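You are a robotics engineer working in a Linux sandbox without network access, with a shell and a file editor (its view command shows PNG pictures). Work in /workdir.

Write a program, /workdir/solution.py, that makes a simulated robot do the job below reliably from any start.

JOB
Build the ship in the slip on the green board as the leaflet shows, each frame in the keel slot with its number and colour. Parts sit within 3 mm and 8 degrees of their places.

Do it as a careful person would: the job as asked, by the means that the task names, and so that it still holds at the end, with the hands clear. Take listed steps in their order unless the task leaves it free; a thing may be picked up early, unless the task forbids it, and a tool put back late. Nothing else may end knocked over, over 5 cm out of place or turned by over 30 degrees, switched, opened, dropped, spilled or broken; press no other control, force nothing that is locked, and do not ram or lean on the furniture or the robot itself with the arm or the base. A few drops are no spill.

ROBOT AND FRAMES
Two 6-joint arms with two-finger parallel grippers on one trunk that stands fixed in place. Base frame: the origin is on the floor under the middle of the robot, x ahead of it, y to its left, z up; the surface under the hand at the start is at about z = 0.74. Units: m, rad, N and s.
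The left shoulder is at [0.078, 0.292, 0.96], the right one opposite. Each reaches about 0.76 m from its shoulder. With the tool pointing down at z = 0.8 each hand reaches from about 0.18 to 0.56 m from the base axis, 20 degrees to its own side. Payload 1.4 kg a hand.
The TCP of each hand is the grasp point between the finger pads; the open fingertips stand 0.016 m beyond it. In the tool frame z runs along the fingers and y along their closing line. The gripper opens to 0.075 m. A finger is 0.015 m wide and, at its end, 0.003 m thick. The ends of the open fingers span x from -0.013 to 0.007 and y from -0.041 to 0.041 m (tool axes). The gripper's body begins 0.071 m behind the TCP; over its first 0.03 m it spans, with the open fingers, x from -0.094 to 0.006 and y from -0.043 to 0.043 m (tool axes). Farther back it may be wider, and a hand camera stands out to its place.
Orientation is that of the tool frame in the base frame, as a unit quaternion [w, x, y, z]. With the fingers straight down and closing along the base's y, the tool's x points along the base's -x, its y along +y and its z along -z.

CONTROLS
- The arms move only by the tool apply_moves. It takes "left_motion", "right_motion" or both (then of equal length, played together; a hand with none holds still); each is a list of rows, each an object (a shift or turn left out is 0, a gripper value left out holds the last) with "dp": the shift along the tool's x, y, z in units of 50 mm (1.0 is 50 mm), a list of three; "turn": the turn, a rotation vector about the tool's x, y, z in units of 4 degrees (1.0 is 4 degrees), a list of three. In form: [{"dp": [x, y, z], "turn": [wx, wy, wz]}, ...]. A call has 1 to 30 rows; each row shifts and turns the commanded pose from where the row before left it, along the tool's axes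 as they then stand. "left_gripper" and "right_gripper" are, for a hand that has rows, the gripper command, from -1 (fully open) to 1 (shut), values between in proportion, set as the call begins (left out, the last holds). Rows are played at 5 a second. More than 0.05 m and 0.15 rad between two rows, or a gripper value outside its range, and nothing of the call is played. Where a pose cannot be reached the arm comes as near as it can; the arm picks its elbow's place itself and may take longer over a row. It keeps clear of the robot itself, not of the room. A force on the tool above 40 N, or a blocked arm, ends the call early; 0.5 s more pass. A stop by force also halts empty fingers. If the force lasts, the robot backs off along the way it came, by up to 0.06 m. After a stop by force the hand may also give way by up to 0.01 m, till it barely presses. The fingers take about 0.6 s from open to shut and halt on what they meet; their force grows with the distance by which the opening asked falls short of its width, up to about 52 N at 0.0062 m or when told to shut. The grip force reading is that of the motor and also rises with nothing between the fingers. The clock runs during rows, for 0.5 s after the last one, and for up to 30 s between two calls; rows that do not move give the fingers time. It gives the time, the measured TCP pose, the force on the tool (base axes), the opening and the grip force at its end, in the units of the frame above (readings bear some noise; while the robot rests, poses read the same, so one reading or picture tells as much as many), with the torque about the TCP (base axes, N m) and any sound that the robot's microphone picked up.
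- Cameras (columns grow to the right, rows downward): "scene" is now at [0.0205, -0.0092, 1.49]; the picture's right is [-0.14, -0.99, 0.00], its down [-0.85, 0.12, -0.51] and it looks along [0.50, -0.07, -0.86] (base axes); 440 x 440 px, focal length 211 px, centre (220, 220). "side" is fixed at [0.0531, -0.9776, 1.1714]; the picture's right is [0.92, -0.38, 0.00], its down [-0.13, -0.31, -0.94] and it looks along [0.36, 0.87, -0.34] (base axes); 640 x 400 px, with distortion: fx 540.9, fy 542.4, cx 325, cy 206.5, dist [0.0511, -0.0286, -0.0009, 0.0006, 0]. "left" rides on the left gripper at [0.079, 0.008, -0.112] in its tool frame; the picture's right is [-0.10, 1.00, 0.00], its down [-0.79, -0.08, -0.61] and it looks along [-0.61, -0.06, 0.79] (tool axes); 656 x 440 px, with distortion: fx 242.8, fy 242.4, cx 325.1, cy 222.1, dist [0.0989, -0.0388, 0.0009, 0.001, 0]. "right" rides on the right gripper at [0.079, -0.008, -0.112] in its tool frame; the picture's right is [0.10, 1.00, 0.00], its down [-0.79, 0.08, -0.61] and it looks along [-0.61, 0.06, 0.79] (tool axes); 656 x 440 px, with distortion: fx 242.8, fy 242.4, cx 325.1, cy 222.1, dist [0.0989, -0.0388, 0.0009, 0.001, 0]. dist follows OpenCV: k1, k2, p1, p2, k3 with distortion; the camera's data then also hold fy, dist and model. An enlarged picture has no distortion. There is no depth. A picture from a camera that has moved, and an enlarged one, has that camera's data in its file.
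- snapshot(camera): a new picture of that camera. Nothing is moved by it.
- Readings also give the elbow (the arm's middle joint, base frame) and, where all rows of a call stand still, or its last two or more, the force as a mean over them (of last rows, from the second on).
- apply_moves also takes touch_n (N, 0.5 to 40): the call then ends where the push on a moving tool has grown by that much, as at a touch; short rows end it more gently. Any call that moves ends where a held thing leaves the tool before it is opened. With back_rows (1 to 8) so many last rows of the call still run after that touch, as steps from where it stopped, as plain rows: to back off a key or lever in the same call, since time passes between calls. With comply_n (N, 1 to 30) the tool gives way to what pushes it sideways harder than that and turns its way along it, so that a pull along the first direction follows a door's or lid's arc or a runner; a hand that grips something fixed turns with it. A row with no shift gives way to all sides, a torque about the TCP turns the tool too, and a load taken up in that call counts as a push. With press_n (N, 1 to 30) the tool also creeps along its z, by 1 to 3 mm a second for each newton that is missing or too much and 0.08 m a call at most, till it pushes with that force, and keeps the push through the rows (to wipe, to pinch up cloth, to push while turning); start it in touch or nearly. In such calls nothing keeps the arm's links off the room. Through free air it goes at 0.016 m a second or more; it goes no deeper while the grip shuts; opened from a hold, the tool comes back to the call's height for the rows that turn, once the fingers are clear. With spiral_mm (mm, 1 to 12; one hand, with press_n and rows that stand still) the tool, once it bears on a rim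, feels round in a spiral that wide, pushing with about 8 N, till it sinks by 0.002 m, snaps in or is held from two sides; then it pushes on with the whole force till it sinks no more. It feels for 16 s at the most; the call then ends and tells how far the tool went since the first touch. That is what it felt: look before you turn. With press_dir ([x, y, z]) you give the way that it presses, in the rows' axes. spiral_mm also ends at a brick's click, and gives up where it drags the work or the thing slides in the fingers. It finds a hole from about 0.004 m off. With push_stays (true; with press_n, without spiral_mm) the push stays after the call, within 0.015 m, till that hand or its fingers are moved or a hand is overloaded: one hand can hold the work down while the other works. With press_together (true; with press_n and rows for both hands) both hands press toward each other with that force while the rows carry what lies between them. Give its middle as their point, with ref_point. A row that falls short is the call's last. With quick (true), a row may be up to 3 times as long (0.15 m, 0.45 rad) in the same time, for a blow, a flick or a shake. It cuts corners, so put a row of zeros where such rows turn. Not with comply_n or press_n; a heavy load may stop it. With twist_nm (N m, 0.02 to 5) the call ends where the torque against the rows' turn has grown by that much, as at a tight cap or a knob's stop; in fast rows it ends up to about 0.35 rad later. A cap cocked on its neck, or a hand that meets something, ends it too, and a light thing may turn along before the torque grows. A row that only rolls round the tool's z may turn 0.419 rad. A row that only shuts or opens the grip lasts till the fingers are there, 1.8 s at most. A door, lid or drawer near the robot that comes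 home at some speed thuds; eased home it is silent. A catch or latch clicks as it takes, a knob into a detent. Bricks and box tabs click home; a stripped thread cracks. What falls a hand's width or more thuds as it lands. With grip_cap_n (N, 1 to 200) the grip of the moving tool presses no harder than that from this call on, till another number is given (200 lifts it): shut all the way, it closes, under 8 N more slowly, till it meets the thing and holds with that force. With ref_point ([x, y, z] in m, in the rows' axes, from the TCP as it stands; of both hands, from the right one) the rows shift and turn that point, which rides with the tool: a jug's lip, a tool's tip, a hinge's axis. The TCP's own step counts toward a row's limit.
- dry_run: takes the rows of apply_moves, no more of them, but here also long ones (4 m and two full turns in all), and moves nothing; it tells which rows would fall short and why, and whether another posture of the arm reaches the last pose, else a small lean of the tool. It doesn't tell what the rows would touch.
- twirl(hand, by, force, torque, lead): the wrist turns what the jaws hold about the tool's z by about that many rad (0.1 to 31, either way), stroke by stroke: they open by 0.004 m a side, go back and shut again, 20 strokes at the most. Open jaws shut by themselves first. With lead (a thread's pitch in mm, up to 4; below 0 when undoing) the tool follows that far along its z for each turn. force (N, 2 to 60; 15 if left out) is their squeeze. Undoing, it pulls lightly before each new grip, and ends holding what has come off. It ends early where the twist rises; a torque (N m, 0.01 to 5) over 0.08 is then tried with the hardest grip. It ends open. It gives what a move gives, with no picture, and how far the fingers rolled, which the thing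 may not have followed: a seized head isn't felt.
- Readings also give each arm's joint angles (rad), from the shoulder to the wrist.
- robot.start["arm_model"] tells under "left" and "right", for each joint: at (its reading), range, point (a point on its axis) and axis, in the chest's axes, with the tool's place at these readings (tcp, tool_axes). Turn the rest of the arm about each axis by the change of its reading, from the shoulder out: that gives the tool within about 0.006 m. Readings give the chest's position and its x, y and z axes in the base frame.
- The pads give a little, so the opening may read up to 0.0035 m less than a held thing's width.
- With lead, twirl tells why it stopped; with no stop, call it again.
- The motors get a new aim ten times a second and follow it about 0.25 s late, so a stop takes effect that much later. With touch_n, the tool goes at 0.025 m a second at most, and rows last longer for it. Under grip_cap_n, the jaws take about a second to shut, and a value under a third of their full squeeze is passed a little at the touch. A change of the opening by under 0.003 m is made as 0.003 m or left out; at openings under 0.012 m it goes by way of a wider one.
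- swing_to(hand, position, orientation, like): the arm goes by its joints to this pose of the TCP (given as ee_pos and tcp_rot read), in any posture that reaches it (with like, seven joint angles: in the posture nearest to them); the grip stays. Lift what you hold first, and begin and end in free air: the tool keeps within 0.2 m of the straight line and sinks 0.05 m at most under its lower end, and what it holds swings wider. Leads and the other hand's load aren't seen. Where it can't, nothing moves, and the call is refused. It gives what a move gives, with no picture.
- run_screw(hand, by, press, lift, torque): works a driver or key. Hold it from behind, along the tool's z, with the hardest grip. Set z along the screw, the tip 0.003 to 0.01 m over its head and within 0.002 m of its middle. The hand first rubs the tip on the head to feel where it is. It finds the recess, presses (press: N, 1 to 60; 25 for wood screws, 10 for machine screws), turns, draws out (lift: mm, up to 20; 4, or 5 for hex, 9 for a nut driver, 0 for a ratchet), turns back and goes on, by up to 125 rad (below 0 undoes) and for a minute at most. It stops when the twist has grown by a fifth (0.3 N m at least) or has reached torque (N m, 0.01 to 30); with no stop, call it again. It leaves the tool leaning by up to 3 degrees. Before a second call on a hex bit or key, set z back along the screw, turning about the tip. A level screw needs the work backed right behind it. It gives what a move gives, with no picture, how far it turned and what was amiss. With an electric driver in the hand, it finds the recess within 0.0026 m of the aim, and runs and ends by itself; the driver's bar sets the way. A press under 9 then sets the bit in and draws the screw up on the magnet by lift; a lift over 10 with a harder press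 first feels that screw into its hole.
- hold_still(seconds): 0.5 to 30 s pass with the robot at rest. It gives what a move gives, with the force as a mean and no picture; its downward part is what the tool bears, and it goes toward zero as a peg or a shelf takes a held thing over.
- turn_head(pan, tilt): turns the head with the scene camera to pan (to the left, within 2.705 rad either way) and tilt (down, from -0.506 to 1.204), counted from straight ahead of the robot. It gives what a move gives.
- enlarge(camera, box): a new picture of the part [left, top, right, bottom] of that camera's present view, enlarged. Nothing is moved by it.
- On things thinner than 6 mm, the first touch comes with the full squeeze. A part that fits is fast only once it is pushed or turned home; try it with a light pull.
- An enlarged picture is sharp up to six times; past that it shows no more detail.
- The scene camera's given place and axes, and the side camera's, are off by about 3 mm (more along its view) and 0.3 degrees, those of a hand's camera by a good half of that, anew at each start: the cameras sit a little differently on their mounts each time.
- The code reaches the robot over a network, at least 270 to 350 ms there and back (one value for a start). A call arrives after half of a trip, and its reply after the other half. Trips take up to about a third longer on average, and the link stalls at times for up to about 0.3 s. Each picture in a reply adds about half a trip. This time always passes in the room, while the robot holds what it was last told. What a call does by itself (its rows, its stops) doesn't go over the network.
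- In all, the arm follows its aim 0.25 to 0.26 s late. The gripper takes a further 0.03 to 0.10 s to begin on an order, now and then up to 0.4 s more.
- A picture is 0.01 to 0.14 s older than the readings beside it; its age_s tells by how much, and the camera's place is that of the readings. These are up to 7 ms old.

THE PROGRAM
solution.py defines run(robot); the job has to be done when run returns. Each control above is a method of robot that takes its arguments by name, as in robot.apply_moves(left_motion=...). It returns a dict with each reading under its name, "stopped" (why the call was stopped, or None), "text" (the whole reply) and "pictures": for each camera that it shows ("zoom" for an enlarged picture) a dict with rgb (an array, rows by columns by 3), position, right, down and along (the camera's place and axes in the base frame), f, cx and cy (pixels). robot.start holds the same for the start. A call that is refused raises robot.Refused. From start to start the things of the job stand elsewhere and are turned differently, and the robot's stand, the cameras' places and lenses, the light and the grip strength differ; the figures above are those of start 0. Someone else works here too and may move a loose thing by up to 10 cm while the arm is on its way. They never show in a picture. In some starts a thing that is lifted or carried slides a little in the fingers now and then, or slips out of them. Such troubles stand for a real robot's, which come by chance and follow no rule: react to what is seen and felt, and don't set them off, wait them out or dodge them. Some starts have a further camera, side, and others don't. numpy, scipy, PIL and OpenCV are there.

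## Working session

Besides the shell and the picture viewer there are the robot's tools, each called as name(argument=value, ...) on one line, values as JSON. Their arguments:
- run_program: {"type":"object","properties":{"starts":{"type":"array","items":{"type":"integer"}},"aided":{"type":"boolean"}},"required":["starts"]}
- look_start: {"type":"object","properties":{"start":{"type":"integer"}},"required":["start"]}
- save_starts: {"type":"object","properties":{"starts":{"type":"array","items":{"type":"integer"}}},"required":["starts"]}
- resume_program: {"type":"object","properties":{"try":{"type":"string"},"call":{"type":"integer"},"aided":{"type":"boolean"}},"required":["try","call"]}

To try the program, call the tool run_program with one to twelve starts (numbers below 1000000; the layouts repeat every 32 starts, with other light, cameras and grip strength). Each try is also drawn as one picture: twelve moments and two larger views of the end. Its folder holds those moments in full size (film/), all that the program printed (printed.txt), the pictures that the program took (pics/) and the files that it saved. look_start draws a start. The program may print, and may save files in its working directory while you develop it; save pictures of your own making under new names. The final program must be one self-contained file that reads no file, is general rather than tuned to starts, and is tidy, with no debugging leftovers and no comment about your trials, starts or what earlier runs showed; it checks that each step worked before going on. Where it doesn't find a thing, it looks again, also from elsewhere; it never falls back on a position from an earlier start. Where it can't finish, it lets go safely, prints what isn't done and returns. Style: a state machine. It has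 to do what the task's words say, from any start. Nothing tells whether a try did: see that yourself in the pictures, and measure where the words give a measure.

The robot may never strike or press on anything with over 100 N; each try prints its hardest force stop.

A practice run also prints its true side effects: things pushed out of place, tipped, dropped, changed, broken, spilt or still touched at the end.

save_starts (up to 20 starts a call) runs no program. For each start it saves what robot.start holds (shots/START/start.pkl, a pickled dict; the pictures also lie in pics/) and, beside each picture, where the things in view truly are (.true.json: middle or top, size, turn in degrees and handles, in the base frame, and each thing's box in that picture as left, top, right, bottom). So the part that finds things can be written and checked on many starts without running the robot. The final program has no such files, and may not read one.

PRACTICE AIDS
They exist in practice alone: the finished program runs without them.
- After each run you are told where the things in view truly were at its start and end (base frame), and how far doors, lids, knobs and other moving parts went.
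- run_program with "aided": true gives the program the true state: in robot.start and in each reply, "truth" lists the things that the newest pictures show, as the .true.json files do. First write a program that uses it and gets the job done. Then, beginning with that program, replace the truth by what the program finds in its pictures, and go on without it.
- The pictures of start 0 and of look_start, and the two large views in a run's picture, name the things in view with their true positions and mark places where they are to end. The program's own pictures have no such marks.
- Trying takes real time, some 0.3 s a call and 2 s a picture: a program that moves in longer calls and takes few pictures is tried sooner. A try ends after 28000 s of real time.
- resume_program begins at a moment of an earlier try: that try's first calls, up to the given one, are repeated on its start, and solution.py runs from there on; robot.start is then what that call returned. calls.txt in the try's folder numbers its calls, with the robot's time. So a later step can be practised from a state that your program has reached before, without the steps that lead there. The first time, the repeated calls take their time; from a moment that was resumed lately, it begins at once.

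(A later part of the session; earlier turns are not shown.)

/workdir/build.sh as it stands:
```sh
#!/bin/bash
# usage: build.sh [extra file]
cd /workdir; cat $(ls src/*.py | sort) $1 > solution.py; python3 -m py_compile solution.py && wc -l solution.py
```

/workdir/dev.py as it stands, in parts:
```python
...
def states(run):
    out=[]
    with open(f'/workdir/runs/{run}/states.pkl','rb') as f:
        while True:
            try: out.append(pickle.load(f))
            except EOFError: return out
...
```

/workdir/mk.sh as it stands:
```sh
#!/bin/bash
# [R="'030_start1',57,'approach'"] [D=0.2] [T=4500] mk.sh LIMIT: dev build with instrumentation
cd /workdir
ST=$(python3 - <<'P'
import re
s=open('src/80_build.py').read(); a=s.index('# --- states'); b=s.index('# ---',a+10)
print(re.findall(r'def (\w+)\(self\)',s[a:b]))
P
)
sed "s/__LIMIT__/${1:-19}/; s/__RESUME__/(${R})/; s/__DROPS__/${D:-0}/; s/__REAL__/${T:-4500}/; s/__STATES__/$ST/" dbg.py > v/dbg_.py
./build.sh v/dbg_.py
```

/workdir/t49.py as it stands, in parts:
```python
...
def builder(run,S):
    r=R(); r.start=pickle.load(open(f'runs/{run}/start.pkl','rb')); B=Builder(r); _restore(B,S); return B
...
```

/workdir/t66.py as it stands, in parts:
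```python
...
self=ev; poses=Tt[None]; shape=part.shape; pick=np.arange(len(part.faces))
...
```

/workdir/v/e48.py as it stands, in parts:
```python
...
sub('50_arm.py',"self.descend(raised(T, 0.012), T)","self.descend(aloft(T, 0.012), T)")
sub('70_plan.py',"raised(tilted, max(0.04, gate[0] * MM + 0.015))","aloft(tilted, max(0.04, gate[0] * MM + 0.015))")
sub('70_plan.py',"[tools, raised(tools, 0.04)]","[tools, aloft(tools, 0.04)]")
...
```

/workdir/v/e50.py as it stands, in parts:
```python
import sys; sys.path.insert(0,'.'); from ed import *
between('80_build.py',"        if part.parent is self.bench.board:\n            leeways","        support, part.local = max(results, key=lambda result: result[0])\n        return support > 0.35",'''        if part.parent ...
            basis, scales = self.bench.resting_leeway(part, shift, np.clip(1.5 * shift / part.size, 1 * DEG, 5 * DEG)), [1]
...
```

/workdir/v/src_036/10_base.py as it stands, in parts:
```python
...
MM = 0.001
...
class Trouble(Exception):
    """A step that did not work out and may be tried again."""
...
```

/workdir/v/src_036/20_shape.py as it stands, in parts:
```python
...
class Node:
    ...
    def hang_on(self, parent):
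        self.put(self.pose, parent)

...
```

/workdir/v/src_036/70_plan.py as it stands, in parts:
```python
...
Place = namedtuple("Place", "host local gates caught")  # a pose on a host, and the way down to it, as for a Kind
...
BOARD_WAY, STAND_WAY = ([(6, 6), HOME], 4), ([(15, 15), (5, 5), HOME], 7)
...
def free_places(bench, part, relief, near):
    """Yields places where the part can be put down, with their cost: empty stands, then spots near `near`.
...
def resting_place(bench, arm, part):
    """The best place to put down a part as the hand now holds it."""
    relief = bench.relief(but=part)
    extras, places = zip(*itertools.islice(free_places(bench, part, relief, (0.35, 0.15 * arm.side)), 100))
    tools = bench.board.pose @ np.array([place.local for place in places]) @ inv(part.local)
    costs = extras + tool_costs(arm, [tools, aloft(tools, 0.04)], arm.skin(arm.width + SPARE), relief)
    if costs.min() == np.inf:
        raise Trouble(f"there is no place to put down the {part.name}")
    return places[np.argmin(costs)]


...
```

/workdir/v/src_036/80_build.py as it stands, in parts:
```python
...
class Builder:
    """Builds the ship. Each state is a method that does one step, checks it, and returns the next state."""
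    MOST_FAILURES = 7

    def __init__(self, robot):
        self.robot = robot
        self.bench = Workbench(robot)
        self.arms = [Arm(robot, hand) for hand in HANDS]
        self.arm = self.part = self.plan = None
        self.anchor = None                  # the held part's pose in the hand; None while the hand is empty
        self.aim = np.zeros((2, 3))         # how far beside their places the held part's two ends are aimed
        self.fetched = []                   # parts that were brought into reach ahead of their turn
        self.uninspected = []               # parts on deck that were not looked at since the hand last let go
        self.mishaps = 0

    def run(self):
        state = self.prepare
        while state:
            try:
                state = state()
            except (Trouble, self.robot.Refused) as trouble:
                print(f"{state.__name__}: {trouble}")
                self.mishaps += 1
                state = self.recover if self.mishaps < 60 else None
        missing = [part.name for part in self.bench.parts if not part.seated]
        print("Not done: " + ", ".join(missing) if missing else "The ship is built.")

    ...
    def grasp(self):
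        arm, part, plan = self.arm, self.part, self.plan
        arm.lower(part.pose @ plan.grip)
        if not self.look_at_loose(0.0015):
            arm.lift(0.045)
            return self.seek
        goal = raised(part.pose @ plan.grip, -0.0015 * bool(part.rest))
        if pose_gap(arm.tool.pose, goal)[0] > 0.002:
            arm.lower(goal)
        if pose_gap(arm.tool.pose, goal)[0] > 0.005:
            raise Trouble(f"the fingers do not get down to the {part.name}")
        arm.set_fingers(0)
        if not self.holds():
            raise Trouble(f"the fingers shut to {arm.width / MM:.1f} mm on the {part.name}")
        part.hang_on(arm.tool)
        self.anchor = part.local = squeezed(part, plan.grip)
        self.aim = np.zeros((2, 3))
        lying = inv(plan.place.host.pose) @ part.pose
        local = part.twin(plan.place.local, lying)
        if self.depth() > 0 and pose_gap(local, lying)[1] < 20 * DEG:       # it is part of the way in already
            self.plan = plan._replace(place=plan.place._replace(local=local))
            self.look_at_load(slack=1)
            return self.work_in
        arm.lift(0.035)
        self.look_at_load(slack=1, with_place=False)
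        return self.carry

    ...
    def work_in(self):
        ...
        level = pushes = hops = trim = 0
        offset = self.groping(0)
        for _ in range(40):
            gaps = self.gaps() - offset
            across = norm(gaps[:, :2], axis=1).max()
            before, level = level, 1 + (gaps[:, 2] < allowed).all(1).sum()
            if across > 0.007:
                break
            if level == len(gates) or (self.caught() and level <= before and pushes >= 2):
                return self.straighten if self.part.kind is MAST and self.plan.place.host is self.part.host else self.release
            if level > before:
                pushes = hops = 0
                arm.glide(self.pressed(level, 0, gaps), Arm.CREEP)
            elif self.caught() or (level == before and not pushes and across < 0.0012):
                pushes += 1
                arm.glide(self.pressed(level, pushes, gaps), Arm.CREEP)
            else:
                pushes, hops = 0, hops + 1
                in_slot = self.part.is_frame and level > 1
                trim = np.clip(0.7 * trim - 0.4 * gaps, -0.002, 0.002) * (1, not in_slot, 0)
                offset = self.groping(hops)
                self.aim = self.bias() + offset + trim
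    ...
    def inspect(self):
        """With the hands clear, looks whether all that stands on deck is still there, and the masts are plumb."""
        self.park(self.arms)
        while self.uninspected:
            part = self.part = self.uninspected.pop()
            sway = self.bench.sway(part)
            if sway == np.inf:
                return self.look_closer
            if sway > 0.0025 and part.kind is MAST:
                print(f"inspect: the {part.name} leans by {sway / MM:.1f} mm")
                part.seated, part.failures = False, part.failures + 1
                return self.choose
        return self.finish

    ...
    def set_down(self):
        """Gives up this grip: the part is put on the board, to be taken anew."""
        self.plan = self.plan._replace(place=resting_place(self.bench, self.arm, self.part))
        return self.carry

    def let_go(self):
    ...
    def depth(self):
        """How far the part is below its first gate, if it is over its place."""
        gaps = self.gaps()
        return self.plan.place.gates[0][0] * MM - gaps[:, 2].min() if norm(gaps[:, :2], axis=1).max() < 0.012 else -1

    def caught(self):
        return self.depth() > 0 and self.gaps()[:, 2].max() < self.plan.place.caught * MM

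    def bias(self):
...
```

```bash
cd /workdir && grep -n "mast" runs/036_start64/log.txt | cut -c1-170 | head -120; cat runs/036_start64/printed.txt | tail -30 | cut -c1-200
```

```text
524:   plan aft mast right cost 2.2 spot [  0.   0. 116.] lean 28 to aft deck [  0. -39.   4.]
525:[557 t=1232 real=2451 cpu=235] approach aft mast
526:   f240 v2 tool[ 0.1 -0.3  0.1][-0.1 -0.  -0.1] st 0.68/1896 | cam 0.51/51 [-0.5 -0.1  0. ][0. 0. 0.] | keel 0.58/88 [-0.  -0.3  0. ][-0.   0.2  0. ] | aft mast 0.72/
527:[560 t=1239 real=2464 cpu=237] grasp aft mast
528:   f241 v1 tool[ 0.2 -0.4  0.3][ 0.1 -0.  -0.1] st 0.72/645 | cam 0.65/70 [-0.1  0.   0. ][0. 0. 0.] | keel 0.52/91 [-0.1 -0.3 -0. ][ 0.   0.3 -0. ] | aft mast 0.66/9
529:   f242 v1 tool[-0.5 -0.9 -0.3][ 0.1 -0.1  0.1] st 0.73/581 | cam 0.53/24 [-0. -0.  0.][ 0.   0.  -0.1] | keel 0.61/82 [-0.  -0.3 -0. ][ 0.   0.4 -0. ] | aft mast 0.6
530:   f243 v1 tool[-0.  -0.1 -0. ][-0.  0.  0.] st 0.71/587 | cam 0.46/23 [0. 0. 0.][ 0.  0. -0.] | keel 0.58/83 [ 0.  -0.4  0. ][ 0.   0.4 -0. ] | aft mast 0.69/73 [-0.
531:[566 t=1257 real=2484 cpu=239] carry aft mast
532:   f244 v2 tool[-0.1 -0.2 -0.5][0. 0. 0.] st 0.73/2071 | cam 0.65/6 [ 0.3 -0.   0. ][ 0.   0.  -0.1] | keel 0.26/5 [ 0.1 -0.3 -0. ][ 0.  -0.2 -0. ] | aft deck 0.63/17
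533:   f245 v1 tool[-0.  -0.  -0.1][0. 0. 0.] st 0.78/908 | cam 0.66/6 [0.2 0.  0. ][ 0.   0.  -0.1] | keel 0.30/6 [ 0.  -0.2 -0. ][ 0.  -0.4 -0. ] | aft deck 0.66/167 [-
534:[569 t=1263 real=2500 cpu=243] line_up aft mast
535:   f246 v1 tool[-0.2  1.5  0.4][-0.   0.1 -0.2] st 0.78/877 | cam 0.69/7 [ 0.1 -0.1  0. ][ 0.  0. -0.] | keel 0.16/5 [ 0.  -0.3 -0. ][ 0.  -0.8 -0. ] | aft deck 0.62/
537:[571 t=1271 real=2516 cpu=244] work_in aft mast
538:   f247 v1 tool[-0.1  0.1 -0.1][-0.1 -0.2 -0. ] st 0.77/848 | cam 0.65/6 [0.1 0.  0. ][ 0.  0. -0.] | keel 0.14/4 [ 0.  -0.2 -0. ][ 0.  -0.5 -0. ] | aft deck 0.67/196
540:[573 t=1276 real=2542 cpu=244] straighten aft mast
541:   f248 v1 tool[ 0.3 -0.1  0. ][-0.  0.  0.] st 0.76/851 | cam 0.65/6 [-0.2  0.   0. ][ 0.  0. -0.] | keel 0.12/5 [-0.  -0.2 -0. ][ 0.  -0.4 -0. ] | aft deck 0.71/194
542:   f249 v1 tool[-0.  -1.3 -0.3][0.2 0.  0.2] st 0.75/848 | cam 0.68/7 [0.1 0.1 0. ][0. 0. 0.] | keel 0.24/5 [ 0.  -0.1 -0.1][0.  0.1 0. ] | aft deck 0.69/196 [-0.3 -0
543:   f250 v1 tool[-0.1  0.8  0.2][-0.2 -0.  -0.2] st 0.76/853 | cam 0.69/7 [ 0.  -0.1  0. ][ 0.  0. -0.] | keel 0.17/5 [ 0.  -0.3 -0. ][ 0.  -0.3  0. ] | aft deck 0.71/
544:[579 t=1286 real=2597 cpu=247] release aft mast
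545:[582 t=1293 real=2619 cpu=247] check aft mast
546:   f251 v1 tool[0.2 0.7 0.3][-0.1  0.  -0.1] st 0.77/995 | cam 0.60/10 [-0.5  0.   0. ][0. 0. 0.] | keel 0.34/7 [-0.1  0.1 -0. ][ 0. -0. -0.] | aft deck 0.66/196 [-0.
547:[583 t=1293 real=2621 cpu=248] choose aft mast
548:   plan fore mast right cost 1.7 spot [  0.   0. 116.] lean 21 to fore deck [ 0. -7.  4.]
549:[583 t=1293 real=2622 cpu=248] approach fore mast
550:   f252 v2 tool[ 0.6 -0.2 -0.5][-0.1 -0.3 -0. ] st 0.85/912 | fore mast 0.77/99 [ 0.5 -0.1  0. ][-0.1 -0.3 -0. ]
551:[586 t=1298 real=2628 cpu=249] grasp fore mast
552:   f253 v1 tool[ 0.2  0.  -0.2][-0.1 -0.1  0.1] st 0.84/204 | fore mast 0.74/118 [ 0.  0. -0.][ 0.  -0.2  0. ]
553:   f254 v1 tool[ 0.9 -0.8  0.1][0.1 0.  0.1] st 0.85/159 | fore mast 0.74/91 [-0.6  0.   0.2][-0.1  0.6 -0. ]
554:   f255 v1 tool[ 0.2 -0.1 -0.1][-0.  -0.1 -0. ] st 0.86/161 | fore mast 0.75/90 [-0.4  0.  -0.2][-0.2  0.7  0. ]
555:[592 t=1315 real=2646 cpu=250] carry fore mast
556:   f256 v2 tool[ 0.4 -0.3  0. ][-0.  -0.1  0. ] st 0.74/2824 | keel 0.56/21 [-0.1 -0.2  0. ][0.  0.7 0. ] | fore deck 0.79/139 [-0.4 -0.3 -0.1][ 0.1 -1.4  0.1] | fore
557:   f257 v1 tool[0.3 0.5 0.1][ 0.1 -0.1  0. ] st 0.84/1140 | keel 0.70/17 [-0.  -0.1  0. ][ 0.   0.7 -0. ] | fore deck 0.78/136 [-0.3 -0.2 -0.1][ 0.  -1.3  0.1] | fore
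558:[595 t=1320 real=2660 cpu=254] line_up fore mast
559:   f258 v1 tool[0.1 1.8 0.1][ 0.  -0.1 -0.1] st 0.83/1141 | keel 0.69/23 [-0. -0.  0.][0.  0.7 0. ] | fore deck 0.78/147 [-0.3 -0.2 -0.1][ 0.  -1.4  0.1] | fore mast 
561:   f259 v1 tool[ 0.1  0.5 -0.4][-0.  -0.  -0.1] st 0.85/1105 | keel 0.64/20 [-0.  0. -0.][ 0.   0.7 -0. ] | fore deck 0.80/141 [-0.3 -0.2 -0.1][ 0.  -1.3  0.1] | fore
563:[599 t=1335 real=2686 cpu=256] work_in fore mast
564:   f260 v1 tool[ 0.1 -0.  -0.1][ 0.1 -0.   0.1] st 0.84/1110 | keel 0.60/22 [-0.   0.1 -0. ][ 0.   0.6 -0. ] | fore deck 0.80/146 [-0.3 -0.2 -0.1][ 0.  -1.3  0.1] | f
566:   f261 v1 tool[0.2 0.1 0.1][-0.  -0.1 -0.1] st 0.85/1064 | keel 0.70/19 [0. 0. 0.][ 0.  -0.2 -0. ] | fore deck 0.77/165 [-0.2 -0.3 -0.1][ 0.  -1.2  0.1] | fore mast 
568:[603 t=1343 real=2715 cpu=258] straighten fore mast
569:   f262 v1 tool[ 0.2  0.1 -0.1][-0.  0.  0.] st 0.84/1063 | keel 0.51/22 [ 0.  0. -0.][ 0. -0.  0.] | fore deck 0.78/164 [-0.2 -0.3 -0.1][ 0.1 -1.   0.1] | fore mast 
570:[605 t=1346 real=2735 cpu=259] release fore mast
571:[608 t=1353 real=2755 cpu=259] check fore mast
572:   f263 v1 tool[ 0.   0.1 -0.3][-0. -0. -0.] st 0.83/1149 | keel 0.67/20 [0. 0. 0.][ 0.   0.4 -0. ] | fore deck 0.74/167 [-0.2 -0.3 -0.1][ 0.1 -1.   0.2] | fore mast 
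573:[609 t=1353 real=2757 cpu=260] choose fore mast
574:[609 t=1353 real=2757 cpu=260] inspect fore mast
575:   f264 head | cam 0.00/0 [-0.   0.3 -0.1  0.   0.  -0. ] | keel 0.76/44 [ 0.2 -0.3  0.2 -0.   0.6  0.1] | fore mast 0.80/74 [0.  0.  0.  0.  0.4 0. ]
576:   SWAY fore mast 2.1
577:   f265 head | cam 0.00/0 [0.  0.1 0.2 0.  0.  0. ] | keel 0.64/19 [ 0.2 -0.4  0.2 -0.   0.5  0.1] | aft mast 0.75/67 [-0.   0.  -0.  -0.2 -3.   0. ]
578:   SWAY aft mast 3.7
579:[612 t=1359 real=2766 cpu=262] choose aft mast
580:   plan aft mast right cost 2.8 spot [  0.   0. 116.] lean 28 to aft deck [  0. -39.   4.]
581:[612 t=1359 real=2766 cpu=262] approach aft mast
582:   f266 v2 tool[-1.1 -0.3 -0.2][-0.   0.2 -0.1] st 0.72/1991 | cam 0.69/10 [ 0.3 -0.1  0. ][0. 0. 0.] | keel 0.22/8 [ 0.1 -0.3  0. ][ 0.   0.5 -0. ] | aft deck 0.67/1
583:[615 t=1367 real=2776 cpu=265] grasp aft mast
584:   f267 v1 tool[-0.2  0.8 -0.1][-0.2  0.1 -0.2] st 0.76/813 | cam 0.52/8 [ 0.4 -0.1  0. ][ 0.   0.  -0.1] | keel 0.17/6 [ 0.1 -0.5 -0.1][ 0. -0. -0.] | aft deck 0.71/
585:   f268 v1 tool[-0.1  0.2 -0. ][ 0.1 -0.1  0. ] st 0.77/813 | cam 0.63/8 [0.2 0.1 0. ][ 0.   0.  -0.1] | keel 0.21/2 [ 0.  -0.1  0. ][ 0.  -0.3 -0. ] | aft deck 0.69/
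586:   f269 v1 tool[0.  0.1 0. ][ 0. -0. -0.] st 0.77/821 | cam 0.60/7 [0.2 0.  0. ][ 0.  0. -0.] | keel 0.21/2 [ 0. -0.  0.][ 0.  -0.5 -0. ] | aft deck 0.70/201 [-0.5  0
587:[619 t=1379 real=2795 cpu=267] work_in aft mast
589:[619 t=1379 real=2795 cpu=267] straighten aft mast
590:   f270 v1 tool[ 0.   0.2 -0.1][-0.1  0.  -0. ] st 0.76/878 | cam 0.66/6 [0.2 0.1 0. ][0. 0. 0.] | keel 0.19/3 [ 0.   0.1 -0. ][ 0.  -0.3  0. ] | aft deck 0.65/200 [-
591:[621 t=1386 real=2827 cpu=268] release aft mast
592:[624 t=1394 real=2845 cpu=268] check aft mast
593:   f271 v1 tool[0.1 0.1 0.1][0.1 0.  0. ] st 0.76/984 | cam 0.63/9 [-0.2  0.1  0. ][0.  0.  0.1] | keel 0.26/8 [ 0.   0.2 -0. ][ 0. -0.  0.] | aft deck 0.66/184 [-0.6
594:[625 t=1394 real=2847 cpu=269] choose aft mast
595:[625 t=1394 real=2847 cpu=269] inspect aft mast
596:   f272 head | cam 0.00/0 [-0.  -0.3  0.   0.  -0.   0. ] | keel 0.65/47 [ 0.1 -0.1  0.1 -0.1  0.1  0.1] | fore mast 0.80/68 [ 0.1  0.2 -0.   0.1 -2.6  0. ]
597:   SWAY fore mast 3.1
598:[627 t=1400 real=2853 cpu=270] choose fore mast
599:   plan fore mast right cost 2.3 spot [  0.   0. 116.] lean 21 to fore deck [ 0. -7.  4.]
600:[627 t=1400 real=2854 cpu=270] approach fore mast
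601:   f273 v2 tool[-0.1 -0.1 -0.1][-0. -0. -0.] st 0.73/2723 | cam 0.65/65 [-0.5  0.1  0. ][0.  0.  0.3] | keel 0.56/13 [ 0.6  0.1 -0.1][-0.   0.1 -0. ] | fore deck 0.68
602:[630 t=1407 real=2864 cpu=273] grasp fore mast
603:   f274 v1 tool[-0.9  1.4  0.9][-0.2 -0.1 -0.3] st 0.78/1506 | cam 0.75/54 [-0.2 -0.   0. ][0. 0. 0.] | keel 0.65/10 [ 0.5 -0.  -0. ][ 0.   0.3 -0. ] | fore deck 0.70
604:   f275 v1 tool[0.  0.2 0.2][ 0.  0. -0.] st 0.76/1532 | cam 0.79/45 [0.1 0.  0. ][ 0.  0. -0.] | keel 0.54/9 [ 0.6 -0.   0. ][-0.  -0.8 -0. ] | fore deck 0.65/138 [-
605:   f276 v1 tool[-0.  0. -0.][0. 0. 0.] st 0.76/1533 | cam 0.78/45 [-0.  0.  0.][ 0.  0. -0.] | keel 0.53/9 [ 0.7 -0.  -0. ][-0.  -0.8 -0. ] | fore deck 0.65/137 [-0.4
606:[634 t=1420 real=2886 cpu=277] work_in fore mast
608:[634 t=1420 real=2886 cpu=277] straighten fore mast
609:   f277 v1 tool[-0.1  0.2 -0.1][0. 0. 0.] st 0.77/1613 | cam 0.74/27 [ 0.2 -0.2  0. ][ 0.   0.  -0.1] | keel 0.59/11 [ 0.4 -0.1 -0. ][-0.   0.1 -0. ] | fore deck 0.65
610:   f278 v1 tool[ 0. -0. -0.][-0.  0.  0.] st 0.78/1613 | cam 0.73/28 [ 0.  -0.1  0. ][ 0.  0. -0.] | keel 0.59/11 [ 0.4 -0.1 -0. ][-0.   0.1 -0. ] | fore deck 0.66/13
611:   f279 v1 tool[-0.3  0.1  0.3][-0.1  0.   0. ] st 0.77/1615 | cam 0.72/22 [ 0.  -0.2  0. ][ 0.  0. -0.] | keel 0.62/10 [ 0.3 -0.1 -0. ][-0.  0. -0.] | fore deck 0.66
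612:   f280 v1 tool[-0.2 -0.1 -0.1][ 0.1 -0.  -0. ] st 0.78/1598 | cam 0.73/26 [-0.1 -0.   0. ][0. 0. 0.] | keel 0.60/11 [ 0.3 -0.1 -0. ][-0.  -0.4 -0. ] | fore deck 0.69
613:[640 t=1436 real=2967 cpu=282] release fore mast
614:[643 t=1443 real=2992 cpu=282] check fore mast
615:   f281 v1 tool[ 0.5 -0.5 -0.3][ 0.1 -0.   0.1] st 0.78/1660 | cam 0.71/37 [ 0. -0.  0.][ 0.  0. -0.] | keel 0.72/12 [ 0.3 -0.1 -0. ][-0.   0.2 -0. ] | fore deck 0.69
616:[644 t=1443 real=2995 cpu=283] choose fore mast
617:[644 t=1443 real=2995 cpu=283] inspect fore mast
618:   f282 head | cam 0.00/0 [-0.   0.1  0.1  0.   0.  -0. ] | keel 0.73/44 [ 0.2 -0.1  0.1  0.   0.2  0. ] | fore mast 0.82/72 [-0.  -0.  -0.   0.1 -0.3  0. ]
619:   SWAY fore mast 0.4
620:   f283 head | cam 0.00/0 [ 0.   0.   0.1 -0.   0.  -0. ] | keel 0.54/19 [ 0.2 -0.1  0.2 -0.   0.1  0. ] | aft mast 0.78/66 [-0.   0.  -0.  -0.2 -3.7  0. ]
621:   SWAY aft mast 4.6
622:[647 t=1450 real=3006 cpu=285] choose aft mast
623:   plan aft mast right cost 3.5 spot [  0.   0. 116.] lean 28 to aft deck [  0. -39.   4.]
624:[647 t=1450 real=3006 cpu=286] approach aft mast
625:   f284 v2 tool[-0.1 -0.8  0.3][-0.1 -0.   0. ] st 0.78/1930 | cam 0.71/16 [ 0.2 -0.1  0. ][0. 0. 0.] | keel 0.13/1 [ 0.3 -0.  -0.2][-0.   0.1 -0. ] | aft deck 0.68/1
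626:[650 t=1460 real=3019 cpu=288] grasp aft mast
627:   f285 v1 tool[-1.3  1.3  0.7][-0.2 -0.1 -0.2] st 0.82/974 | cam 0.58/9 [ 0.  -0.1  0. ][ 0.  0. -0.] | aft deck 0.62/119 [-0.1  0.5  0.2][ 0.   0.1 -0. ] | aft mast
628:   f286 v1 tool[ 0.1 -0.2  0. ][0.1 0.  0. ] st 0.80/1012 | cam 0.55/7 [0.2 0.1 0. ][0.  0.  0.1] | aft deck 0.59/117 [-0.4  0.5  0.2][-0.   0.3  0.1] | aft mast 0.60
629:   f287 v1 tool[ 0. -0.  0.][-0. -0.  0.] st 0.80/1012 | cam 0.48/8 [0.1 0.  0. ][0. 0. 0.] | aft deck 0.58/120 [-0.4  0.5  0.1][-0.   0.3  0.1] | aft mast 0.58/78 [ 
630:[654 t=1472 real=3039 cpu=291] work_in aft mast
632:[654 t=1472 real=3039 cpu=291] straighten aft mast
633:   f288 v1 tool[0.2 0.6 0.1][-0. -0. -0.] st 0.78/1014 | cam 0.48/4 [ 0.1 -0.2  0. ][0.  0.  0.1] | aft deck 0.59/123 [-0.6 -0.1  0. ][0. 0. 0.] | aft mast 0.47/80 [ 
634:   f289 v1 tool[0. 0. 0.][ 0. -0. -0.] st 0.78/1024 | cam 0.49/4 [ 0.1 -0.1  0. ][0. 0. 0.] | aft deck 0.59/125 [-0.6 -0.1  0. ][0. 0. 0.] | aft mast 0.50/79 [ 0.8  4
635:   f290 v1 tool[-0.3  0.2  0.2][-0.1 -0.1 -0. ] st 0.79/1008 | cam 0.53/4 [ 0.  -0.1  0. ][0. 0. 0.] | aft deck 0.57/123 [-0.5 -0.1 -0. ][-0.   0.1  0. ] | aft mast 0
636:   f291 v1 tool[-0.2  0.1  0.1][-0.  -0.2 -0.1] st 0.79/1015 | cam 0.47/4 [ 0.  -0.1  0. ][0. 0. 0.] | aft deck 0.57/126 [-0.5  0.  -0. ][0.  0.3 0. ] | aft mast 0.48
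637:   f292 v1 tool[-0. -0.  0.][-0. -0. -0.] st 0.79/1012 | cam 0.53/5 [ 0. -0.  0.][0. 0. 0.] | aft deck 0.57/126 [-0.5  0.  -0. ][0.  0.2 0. ] | aft mast 0.53/81 [ 1. 
638:   f293 v1 tool[ 0.1 -0.   0.1][ 0.   0.1 -0.1] st 0.79/1019 | cam 0.29/3 [ 0.1 -0.   0. ][ 0.   0.  -0.1] | aft deck 0.59/127 [-0.6  0.  -0.1][ 0.  -0.1  0.1] | aft 
639:   f294 v1 tool[-0.3  0.2 -0.3][0.  0.1 0.1] st 0.79/1026 | cam 0.56/5 [-0.1  0.   0. ][ 0.  0. -0.] | aft deck 0.59/130 [-0.6  0.2 -0.1][ 0.  -0.6  0.1] | aft mast 0
640:   f295 v1 tool[-0.  0. -0.][0. 0. 0.] st 0.80/1023 | cam 0.46/5 [-0.  0.  0.][ 0.  0. -0.] | aft deck 0.59/129 [-0.7  0.2 -0.2][ 0.  -0.6  0.1] | aft mast 0.52/78 [ 
641:   f296 v1 tool[ 0.2 -0.7  0. ][-0.1 -0.1  0. ] st 0.79/1014 | cam 0.35/3 [-0.2  0.   0. ][ 0.  0. -0.] | aft deck 0.62/122 [-0.5  0.2 -0.2][ 0.  -0.5  0.2] | aft mas
642:[666 t=1497 real=3211 cpu=299] release aft mast
643:[669 t=1505 real=3241 cpu=299] check aft mast
644:   f297 v1 tool[ 0.7  0.6 -0.1][0.3 0.2 0.2] st 0.82/1146 | cam 0.63/6 [-0.1  0.2  0. ][ 0.  0. -0.] | keel 0.23/3 [ 0.  -0.  -0.2][-0.   0.7 -0. ] | aft deck 0.61/12
645:[670 t=1505 real=3243 cpu=300] choose aft mast
646:[670 t=1505 real=3243 cpu=300] inspect aft mast
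647:   f298 head | cam 0.00/0 [-0.1 -0.1  0.   0.   0.  -0. ] | keel 0.71/41 [ 0.2 -0.1  0.1  0.   0.7  0. ] | fore mast 0.84/79 [ 0.1  0.   0.  -0.1  3.2 -0. ]
648:   SWAY fore mast 5.7
649:[672 t=1512 real=3250 cpu=301] choose fore mast
650:   plan fore mast right cost 2.6 spot [  0.   0. 116.] lean 21 to fore deck [ 0. -7.  4.]
651:[672 t=1512 real=3250 cpu=301] approach fore mast
652:   f299 v2 tool[-1.5 -0.2  0.3][-0.   0.3 -0. ] st 0.73/2792 | keel 0.59/56 [ 0.3 -0.2 -0. ][ 0.   0.5 -0. ] | fore deck 0.46/140 [ 0.3 -0.4 -0.2][0.1 0.5 0.3] | fore
inspect: the aft mast leans by 3.7 mm
inspect: the fore mast leans by 3.1 mm
inspect: the aft mast leans by 4.6 mm
inspect: the fore mast leans by 5.7 mm
inspect: the aft mast leans by 5.0 mm
inspect: the fore mast leans by 3.9 mm
inspect: the fore mast leans by 3.3 mm
inspect: the aft mast leans by 3.5 mm
The ship is built.
```

```bash
cd /workdir && cat > v/e51.py <<'EOF'
import sys; sys.path.insert(0,'.'); from ed import *
B='80_build.py'
sub(B,'''    MOST_FAILURES = 7
''','''    MOST_FAILURES, MOST_RIGHTINGS, MOST_MISHAPS = 7, 24, 60
''')
sub(B,'''        self.aim = np.zeros((2, 3))         # how far beside''','''        self.origin = None                  # the place on the board from which it was taken
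        self.aim = np.zeros((2, 3))         # how far beside''')
sub(B,'''        self.mishaps = 0
''','''        self.mishaps = self.rightings = 0
''')
sub(B,"self.mishaps < 60 else","self.mishaps < self.MOST_MISHAPS else")
sub(B,'''        part.hang_on(arm.tool)
        self.anchor = part.local = squeezed''','''        self.origin = Place(part.parent, part.local, *BOARD_WAY) if part.parent is self.bench.board else None
        part.hang_on(arm.tool)
        self.anchor = part.local = squeezed''')
sub(B,"(self.caught() and level <= before and pushes >= 2)","(self.caught(hops) and level <= before and pushes >= 2)")
sub(B,"elif self.caught() or (level == before","elif self.caught(hops) or (level == before")
sub(B,'''                part.seated, part.failures = False, part.failures + 1
                return self.choose
''','''                part.seated, self.rightings = False, self.rightings + 1
                return self.choose if self.rightings <= self.MOST_RIGHTINGS else self.finish
''')
sub(B,'''        self.plan = self.plan._replace(place=resting_place(self.bench, self.arm, self.part))
        return self.carry
''','''        place = resting_place(self.bench, self.arm, self.part) or self.origin
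        if not place:
            raise Trouble(f"there is no place to put down the {self.part.name}")
        self.plan = self.plan._replace(place=place)
        return self.carry
''')
sub(B,'''    def caught(self):
        return self.depth() > 0 and self.gaps()[:, 2].max() < self.plan.place.caught * MM
''','''    def caught(self, misses=0):
        """Whether the place guides the part. The fingertips may stop a stubby one early, though it is well centred."""
        gaps = self.gaps()
        early = min(0.5 * misses, 2.2) * (self.part.stubby and norm(gaps[:, :2], axis=1).max() < 0.0013)
        return self.depth() > 0 and gaps[:, 2].max() < (self.plan.place.caught + early) * MM
''')
P='70_plan.py'
sub(P,'''    """The best place to put down a part as the hand now holds it."""''','''    """The best place to put down a part as the hand now holds it, if there is one."""''')
sub(P,'''    if costs.min() == np.inf:
        raise Trouble(f"there is no place to put down the {part.name}")
    return places[np.argmin(costs)]
''','''    return places[np.argmin(costs)] if costs.min() < np.inf else None
''')
EOF
cp -r src v/src_036b 2>/dev/null; python3 v/e51.py && grep -n "def rest" -A14 src/30_kit.py | tail -30; grep -n "def hang_on" -A8 src/*.py; sed -n 1,200p dbg.py | grep -n "caught\|resting_place"
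```

```text
231-        """Poses on a level floor, for the part turned by so much."""
232-        tipped, shape = rot(turns), self.shape
233-        lowest = (shape.points @ tipped[:, 2].T).min(0)
234-        return pose(-(tipped @ shape.middle) * (1, 1, 0) - np.outer(lowest, (0, 0, 1)), tipped)
235-
236-    def standing_grips(self):
237-        """Yields the grips for the upright part: the tool's pose, the width, how bad it is, and the rest it is for."""
238-        spots, (best, span) = np.array(self.kind.spots) * MM, self.kind.lean
239-        for spot, (yaw, width), lean in itertools.product(spots, self.kind.widths.items(), LEANS):
240-            dislike = ((lean - best) / span) ** 2 + 3 * (lean > 52) + norm(spot - spots[0]) / 0.03
241-            yield pose(spot, tool_turn(yaw * DEG, lean * DEG)) @ pose(-PAD), width * MM, dislike, 0
242-
243-    def low_grips(self):
244-        """The same for the part on a side: the fingers close along the axis of its fall, with their tips low."""
--
265:    def rest(self):
266-        """Which of its rests the part is nearest to; 0 is upright."""
267-        return np.argmax((self.rests[:, None] @ self.spins)[..., 2, :3].dot(self.pose[2, :3]).max(1))
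268-
269-    def twin(self, T, like):
270-        """Of the poses in which the part looks as it does at T, the one that is turned most like another."""
271-        yaw, step = yaw_of(inv(T) @ like), 2 * np.pi / self.kind.turns
272-        return T @ flat_pose(0, 0, 0, yaw if self.round else step * np.rint(yaw / step))
273-
274-    def leeway(self, shift, turn, pivot, axes=np.eye(3)):
275-        """Like the plain leeway, but without the spin of a round part, which no picture shows."""
276-        return leeway(shift, turn, pivot, axes) * np.r_[1, 1, 1, 1, 1, not self.round][:, None]
277-
278-    def slippage(self, scale):
279-        """How the held part may have moved between the pads.
src/20_shape.py:135:    def hang_on(self, parent):
src/20_shape.py-136-        self.put(self.pose, parent)
src/20_shape.py-137-
src/20_shape.py-138-    def put(self, T, parent):
src/20_shape.py-139-        self.local, self.parent = T if parent is None else inv(parent.pose) @ T, parent
src/20_shape.py-140-
src/20_shape.py-141-    def rides_on(self, node):
src/20_shape.py-142-        return self is node or (self.parent is not None and self.parent.rides_on(node))
src/20_shape.py-143-
```

```bash
cd /workdir && grep -n "near cask" runs/036_start88/log.txt | grep -v "^[0-9]*:   f" | cut -c1-200 | head -30; grep -n "gate" runs/036_start88/log.txt | sed -n '/f44[0-9]/p' | cut -c1-150 | head -20
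```

```text
3:   missing ['aft deck 1.17', 'far cask 1.19', 'near cask 0.88', 'capstan 1.19']
20:[26 t=66 real=205 cpu=34] comb near cask
23:[29 t=72 real=223 cpu=38] choose near cask
24:[29 t=72 real=223 cpu=38] comb near cask
27:[32 t=79 real=234 cpu=41] choose near cask
32:   plan near cask left cost 65.8 spot [0.  5.  8.3] lean -60 to board/slip [-85.   25.    7.2]
33:[36 t=123 real=403 cpu=119] calibrate near cask
37:[42 t=137 real=423 cpu=121] choose near cask
38:   plan near cask left cost 65.1 spot [0.  5.  8.3] lean -60 to board/slip [-85.   25.    7.2]
39:[42 t=137 real=519 cpu=191] approach near cask
41:[45 t=170 real=547 cpu=192] grasp near cask
45:[51 t=186 real=564 cpu=192] carry near cask
48:[54 t=194 real=578 cpu=194] line_up near cask
53:[58 t=205 real=596 cpu=194] work_in near cask
56:[60 t=208 real=601 cpu=194] release near cask
57:[63 t=214 real=608 cpu=194] check near cask
59:[64 t=214 real=610 cpu=195] choose near cask
798:   plan near cask left cost 27.0 spot [-0.   5.3 15.4] lean -42 to aft deck [-25. -53.   4.]
799:[811 t=1946 real=4213 cpu=462] approach near cask
801:[814 t=1951 real=4220 cpu=464] grasp near cask
803:[817 t=1962 real=4229 cpu=464] seek near cask
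804:[817 t=1962 real=4229 cpu=464] survey near cask
805:   missing ['near cask 1.19']
806:[825 t=1969 real=4249 cpu=476] choose near cask
807:[825 t=1969 real=4249 cpu=476] comb near cask
810:[829 t=1992 real=4267 cpu=478] choose near cask
811:   plan near cask left cost 63.0 spot [ 0.   5.3 12. ] lean 50 to board/slip [-130.   240.     7.2]
812:[829 t=1992 real=4328 cpu=539] approach near cask
814:[832 t=2027 real=4372 cpu=541] grasp near cask
818:[837 t=2040 real=4384 cpu=543] carry near cask
935:      gate 8.5 f441 [ 0.1 -1.1  8. ] r[-0.3  0.3 -0. ] aim [-0.8 -0.7] d [-0.5  0.   0.4] F [ 0.3 -0.3  0. ] w 12.2
938:      gate 0 f442 [ 0.7 -0.2  4.2] r[0.8 0.5 0.1] aim [-0.8 -0.7] d [-0.6 -0.6 -3.2] F [-0.7  0.5  2.8] w 12.2
940:      gate 0 f443 [ 0.7 -0.3  4.3] r[-0.2 -0.1  0. ] aim [-0.8 -0.7] d [-2.2 -1.6 -4.6] F [0.3 0.3 2.2] w 12.2
942:      gate 0 f444 [ 0.6 -0.4  4.1] r[ 1.2  0.5 -0. ] aim [-1.  -0.5] d [-0.5  0.3 -4. ] F [-0.7  1.   0.9] w 12.2
944:      gate 0 f445 [ 0.6 -0.3  4.6] r[-0.7 -0.5 -0. ] aim [-1.  -0.5] d [-2.2 -2.1 -5. ] F [ 0.2 -0.6  2.2] w 12.2
946:      gate 0 f446 [-1.6 -1.   5.7] r[-0.9 -0.5  0. ] aim [-1.2 -0.4] d [-0.6  0.9 -6.4] F [-1.  -0.1  1.9] w 12.2
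948:      gate 0 f447 [ 1.7 -0.5  6.1] r[-1.  -0.4  0. ] aim [-0.4 -0.1] d [-1.5  0.4 -5.8] F [-1.6 -0.3  2.3] w 12.2
950:      gate 0 f448 [ 0.6 -0.3  4.5] r[-0.3 -0.1 -0.1] aim [-1.  0.] d [-1.5  0.5 -4.2] F [-0.9  1.3  2.8] w 11.9
952:      gate 0 f449 [ 0.7 -0.3  4.4] r[-0.3 -0.1  0. ] aim [-1.  0.] d [-2.1 -1.  -5. ] F [-0.3  1.2  2.5] w 11.9
```

```bash
cd /workdir && cat > v/e52.py <<'EOF'
import sys; sys.path.insert(0,'.'); from ed import *
P='70_plan.py'
sub(P,'''    extras, places = zip(*itertools.islice(free_places(bench, part, relief, (0.35, 0.15 * arm.side)), 100))
''','''    free = itertools.islice(free_places(bench, part, relief, (0.35, 0.15 * arm.side)), 100)
    extras, places = zip(*[(extra, place._replace(local=place.local @ spin)) for extra, place in free for spin in part.spins])
''')
EOF
python3 v/e52.py && ./mk.sh 19 && cat t49.py | head -60
```

```text
2356 solution.py
# rebuild a Builder from a run's state, offline
from dev import *
import re
src=open('dbg.py').read()
for fn in ('_nodes','_restore'):
    exec(re.search(rf'def {fn}\(.*?(?=\n\S)',src,re.S)[0])
class R: pass
def builder(run,S):
    r=R(); r.start=pickle.load(open(f'runs/{run}/start.pkl','rb')); B=Builder(r); _restore(B,S); return B
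if __name__=='__main__':
    S=[s for s in states('030_start2') if s['state']=='choose']
    B=builder('030_start2',S[2]); bench,arms=B.bench,B.arms
    part=bench.parts[15]; print(part.name,part.pose,part.rest)
    own=own_costs(arms[0],part,bench.board.pose); print(own)
    c=own+grip_costs(arms,part,part.pose,bench.relief(but=part),own<np.inf); print(c.min())
    print(hemmed_in(bench,arms))
import functools
@functools.lru_cache(None)
def picmap(run):
    moves=set()
    with open(f'runs/{run}/moves.pkl','rb') as f:
        while True:
            try: moves.add(pickle.load(f)[0])
            except EOFError: break
    fs=sorted(glob.glob(f'runs/{run}/pics/*_zoom.png'),key=lambda f:int(os.path.basename(f).split('_')[0]))
    calls=[n for n in range(1,max(moves)+200) if n not in moves]
    return dict(zip(calls,fs))
```

```bash
cd /workdir && cat > v/t70.py <<'EOF'
import sys; sys.path.insert(0,'.')
from t49 import *
import time
for run in ('036_start88','036_start95'):
    S=[s for s in states(run) if s['state']=='set_down']
    print(run,len(S))
    for s in S[:2]:
        B=builder(run,s); t=time.time()
        p=resting_place(B.bench,B.arm,B.part)
        print(B.part.name, None if p is None else np.round(p.local[:3,3]*1000), round(time.time()-t,1))
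EOF
python3 v/t70.py
```

```text
036_start88 7
frame 5 [ 40. 308.   0.] 0.3
near cask None 1.1
036_start95 1
aft deck [-115. -325.    0.] 1.4
```

View /workdir/runs/036_start89/film.png

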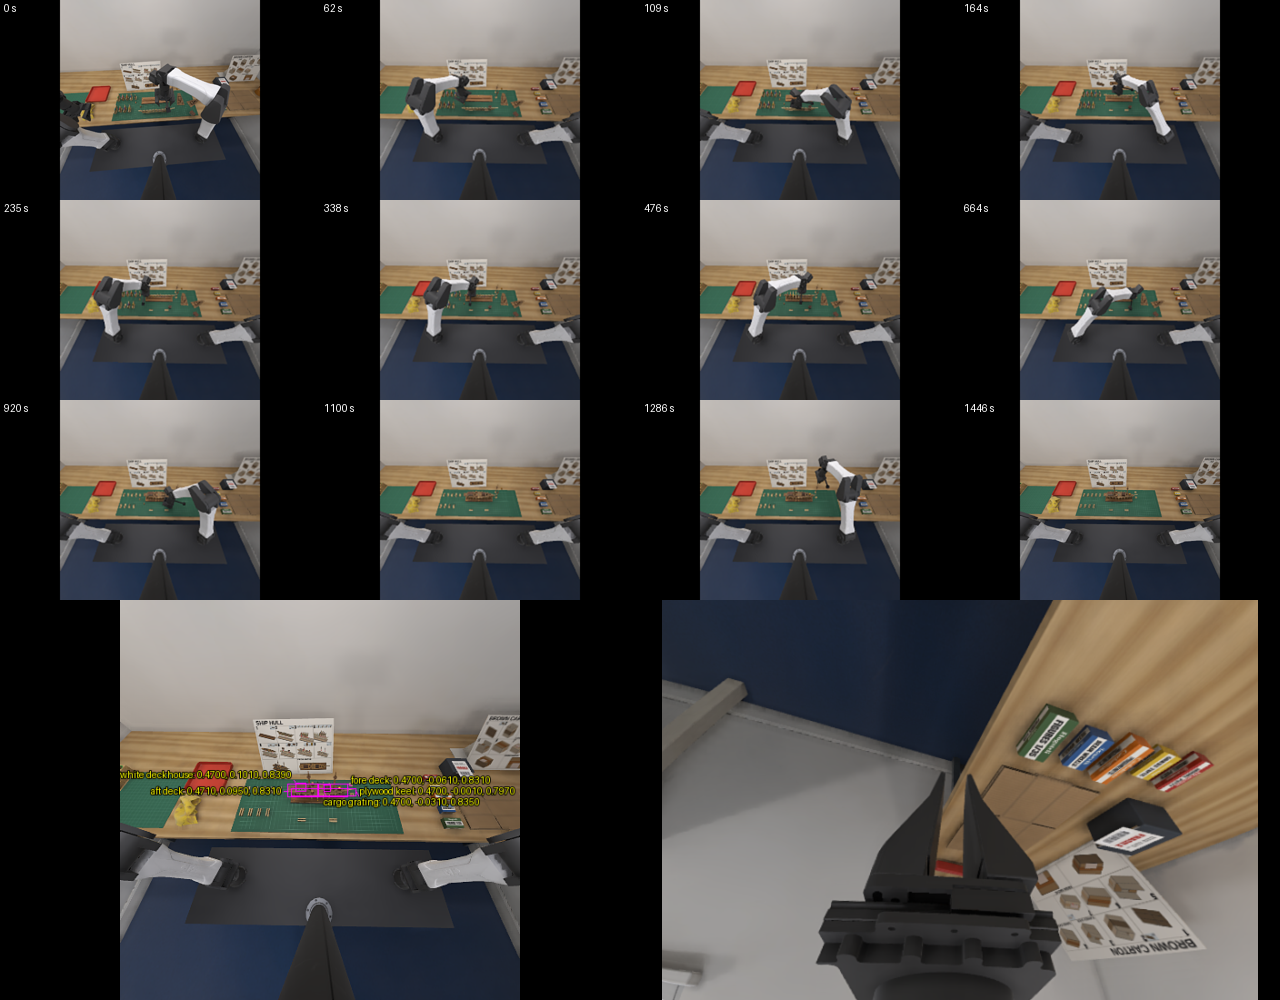

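```bash
cd /workdir && for s in 89 88 66; do ls runs/036_start$s/pics | grep "_zoom.png" | sort -n | tail -8 | sed "s#^#runs/036_start$s/pics/#"; done > v/list.txt; python3 mont.py v/m89.png 4 0.5 $(head -8 v/list.txt); cat mont.py | head -20
```

```text
import sys, cv2, numpy as np
def mont(files, out, cols=2, scale=1.0, label=True):
    ims=[cv2.imread(f) if isinstance(f,str) else f for f in files]
    ims=[cv2.resize(i,None,fx=scale,fy=scale,interpolation=cv2.INTER_CUBIC if scale>1 else cv2.INTER_AREA) for i in ims]
    h=max(i.shape[0] for i in ims); w=max(i.shape[1] for i in ims)
    rows=(len(ims)+cols-1)//cols
    M=np.zeros((rows*h,cols*w,3),np.uint8)
    for k,i in enumerate(ims):
        r,c=divmod(k,cols); M[r*h:r*h+i.shape[0],c*w:c*w+i.shape[1]]=i
        if label and isinstance(files[k],str):
            cv2.putText(M,files[k].split('/')[-1],(c*w+3,r*h+12),0,0.4,(0,255,255),1)
    cv2.imwrite(out,M)
if __name__=='__main__':
    mont(sys.argv[4:],sys.argv[1],int(sys.argv[2]),float(sys.argv[3]))
```

View /workdir/v/m89.png

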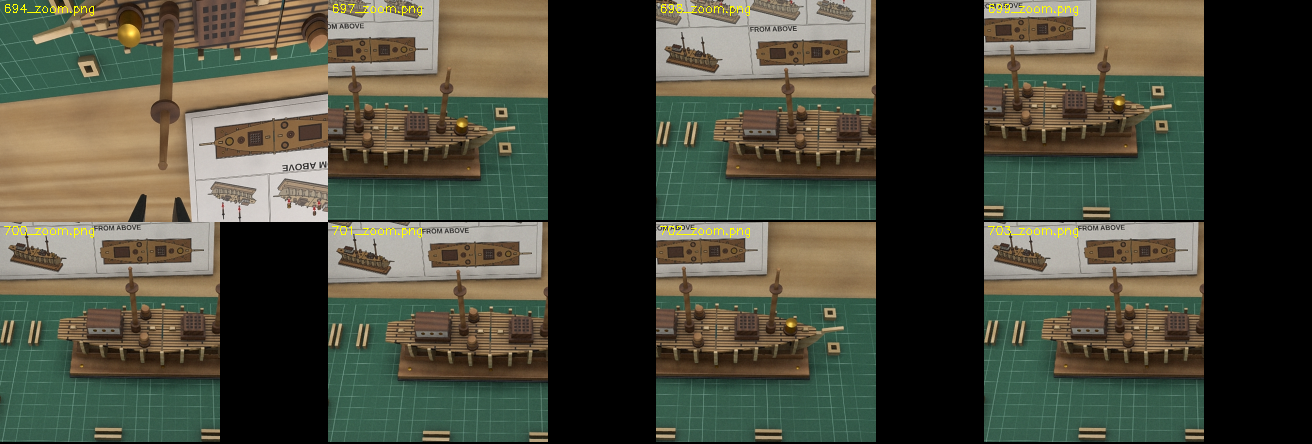

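```bash
cd /workdir && cp -r src v/src_037 && T=6000 ./mk.sh 19
```

```text
2356 solution.py
```

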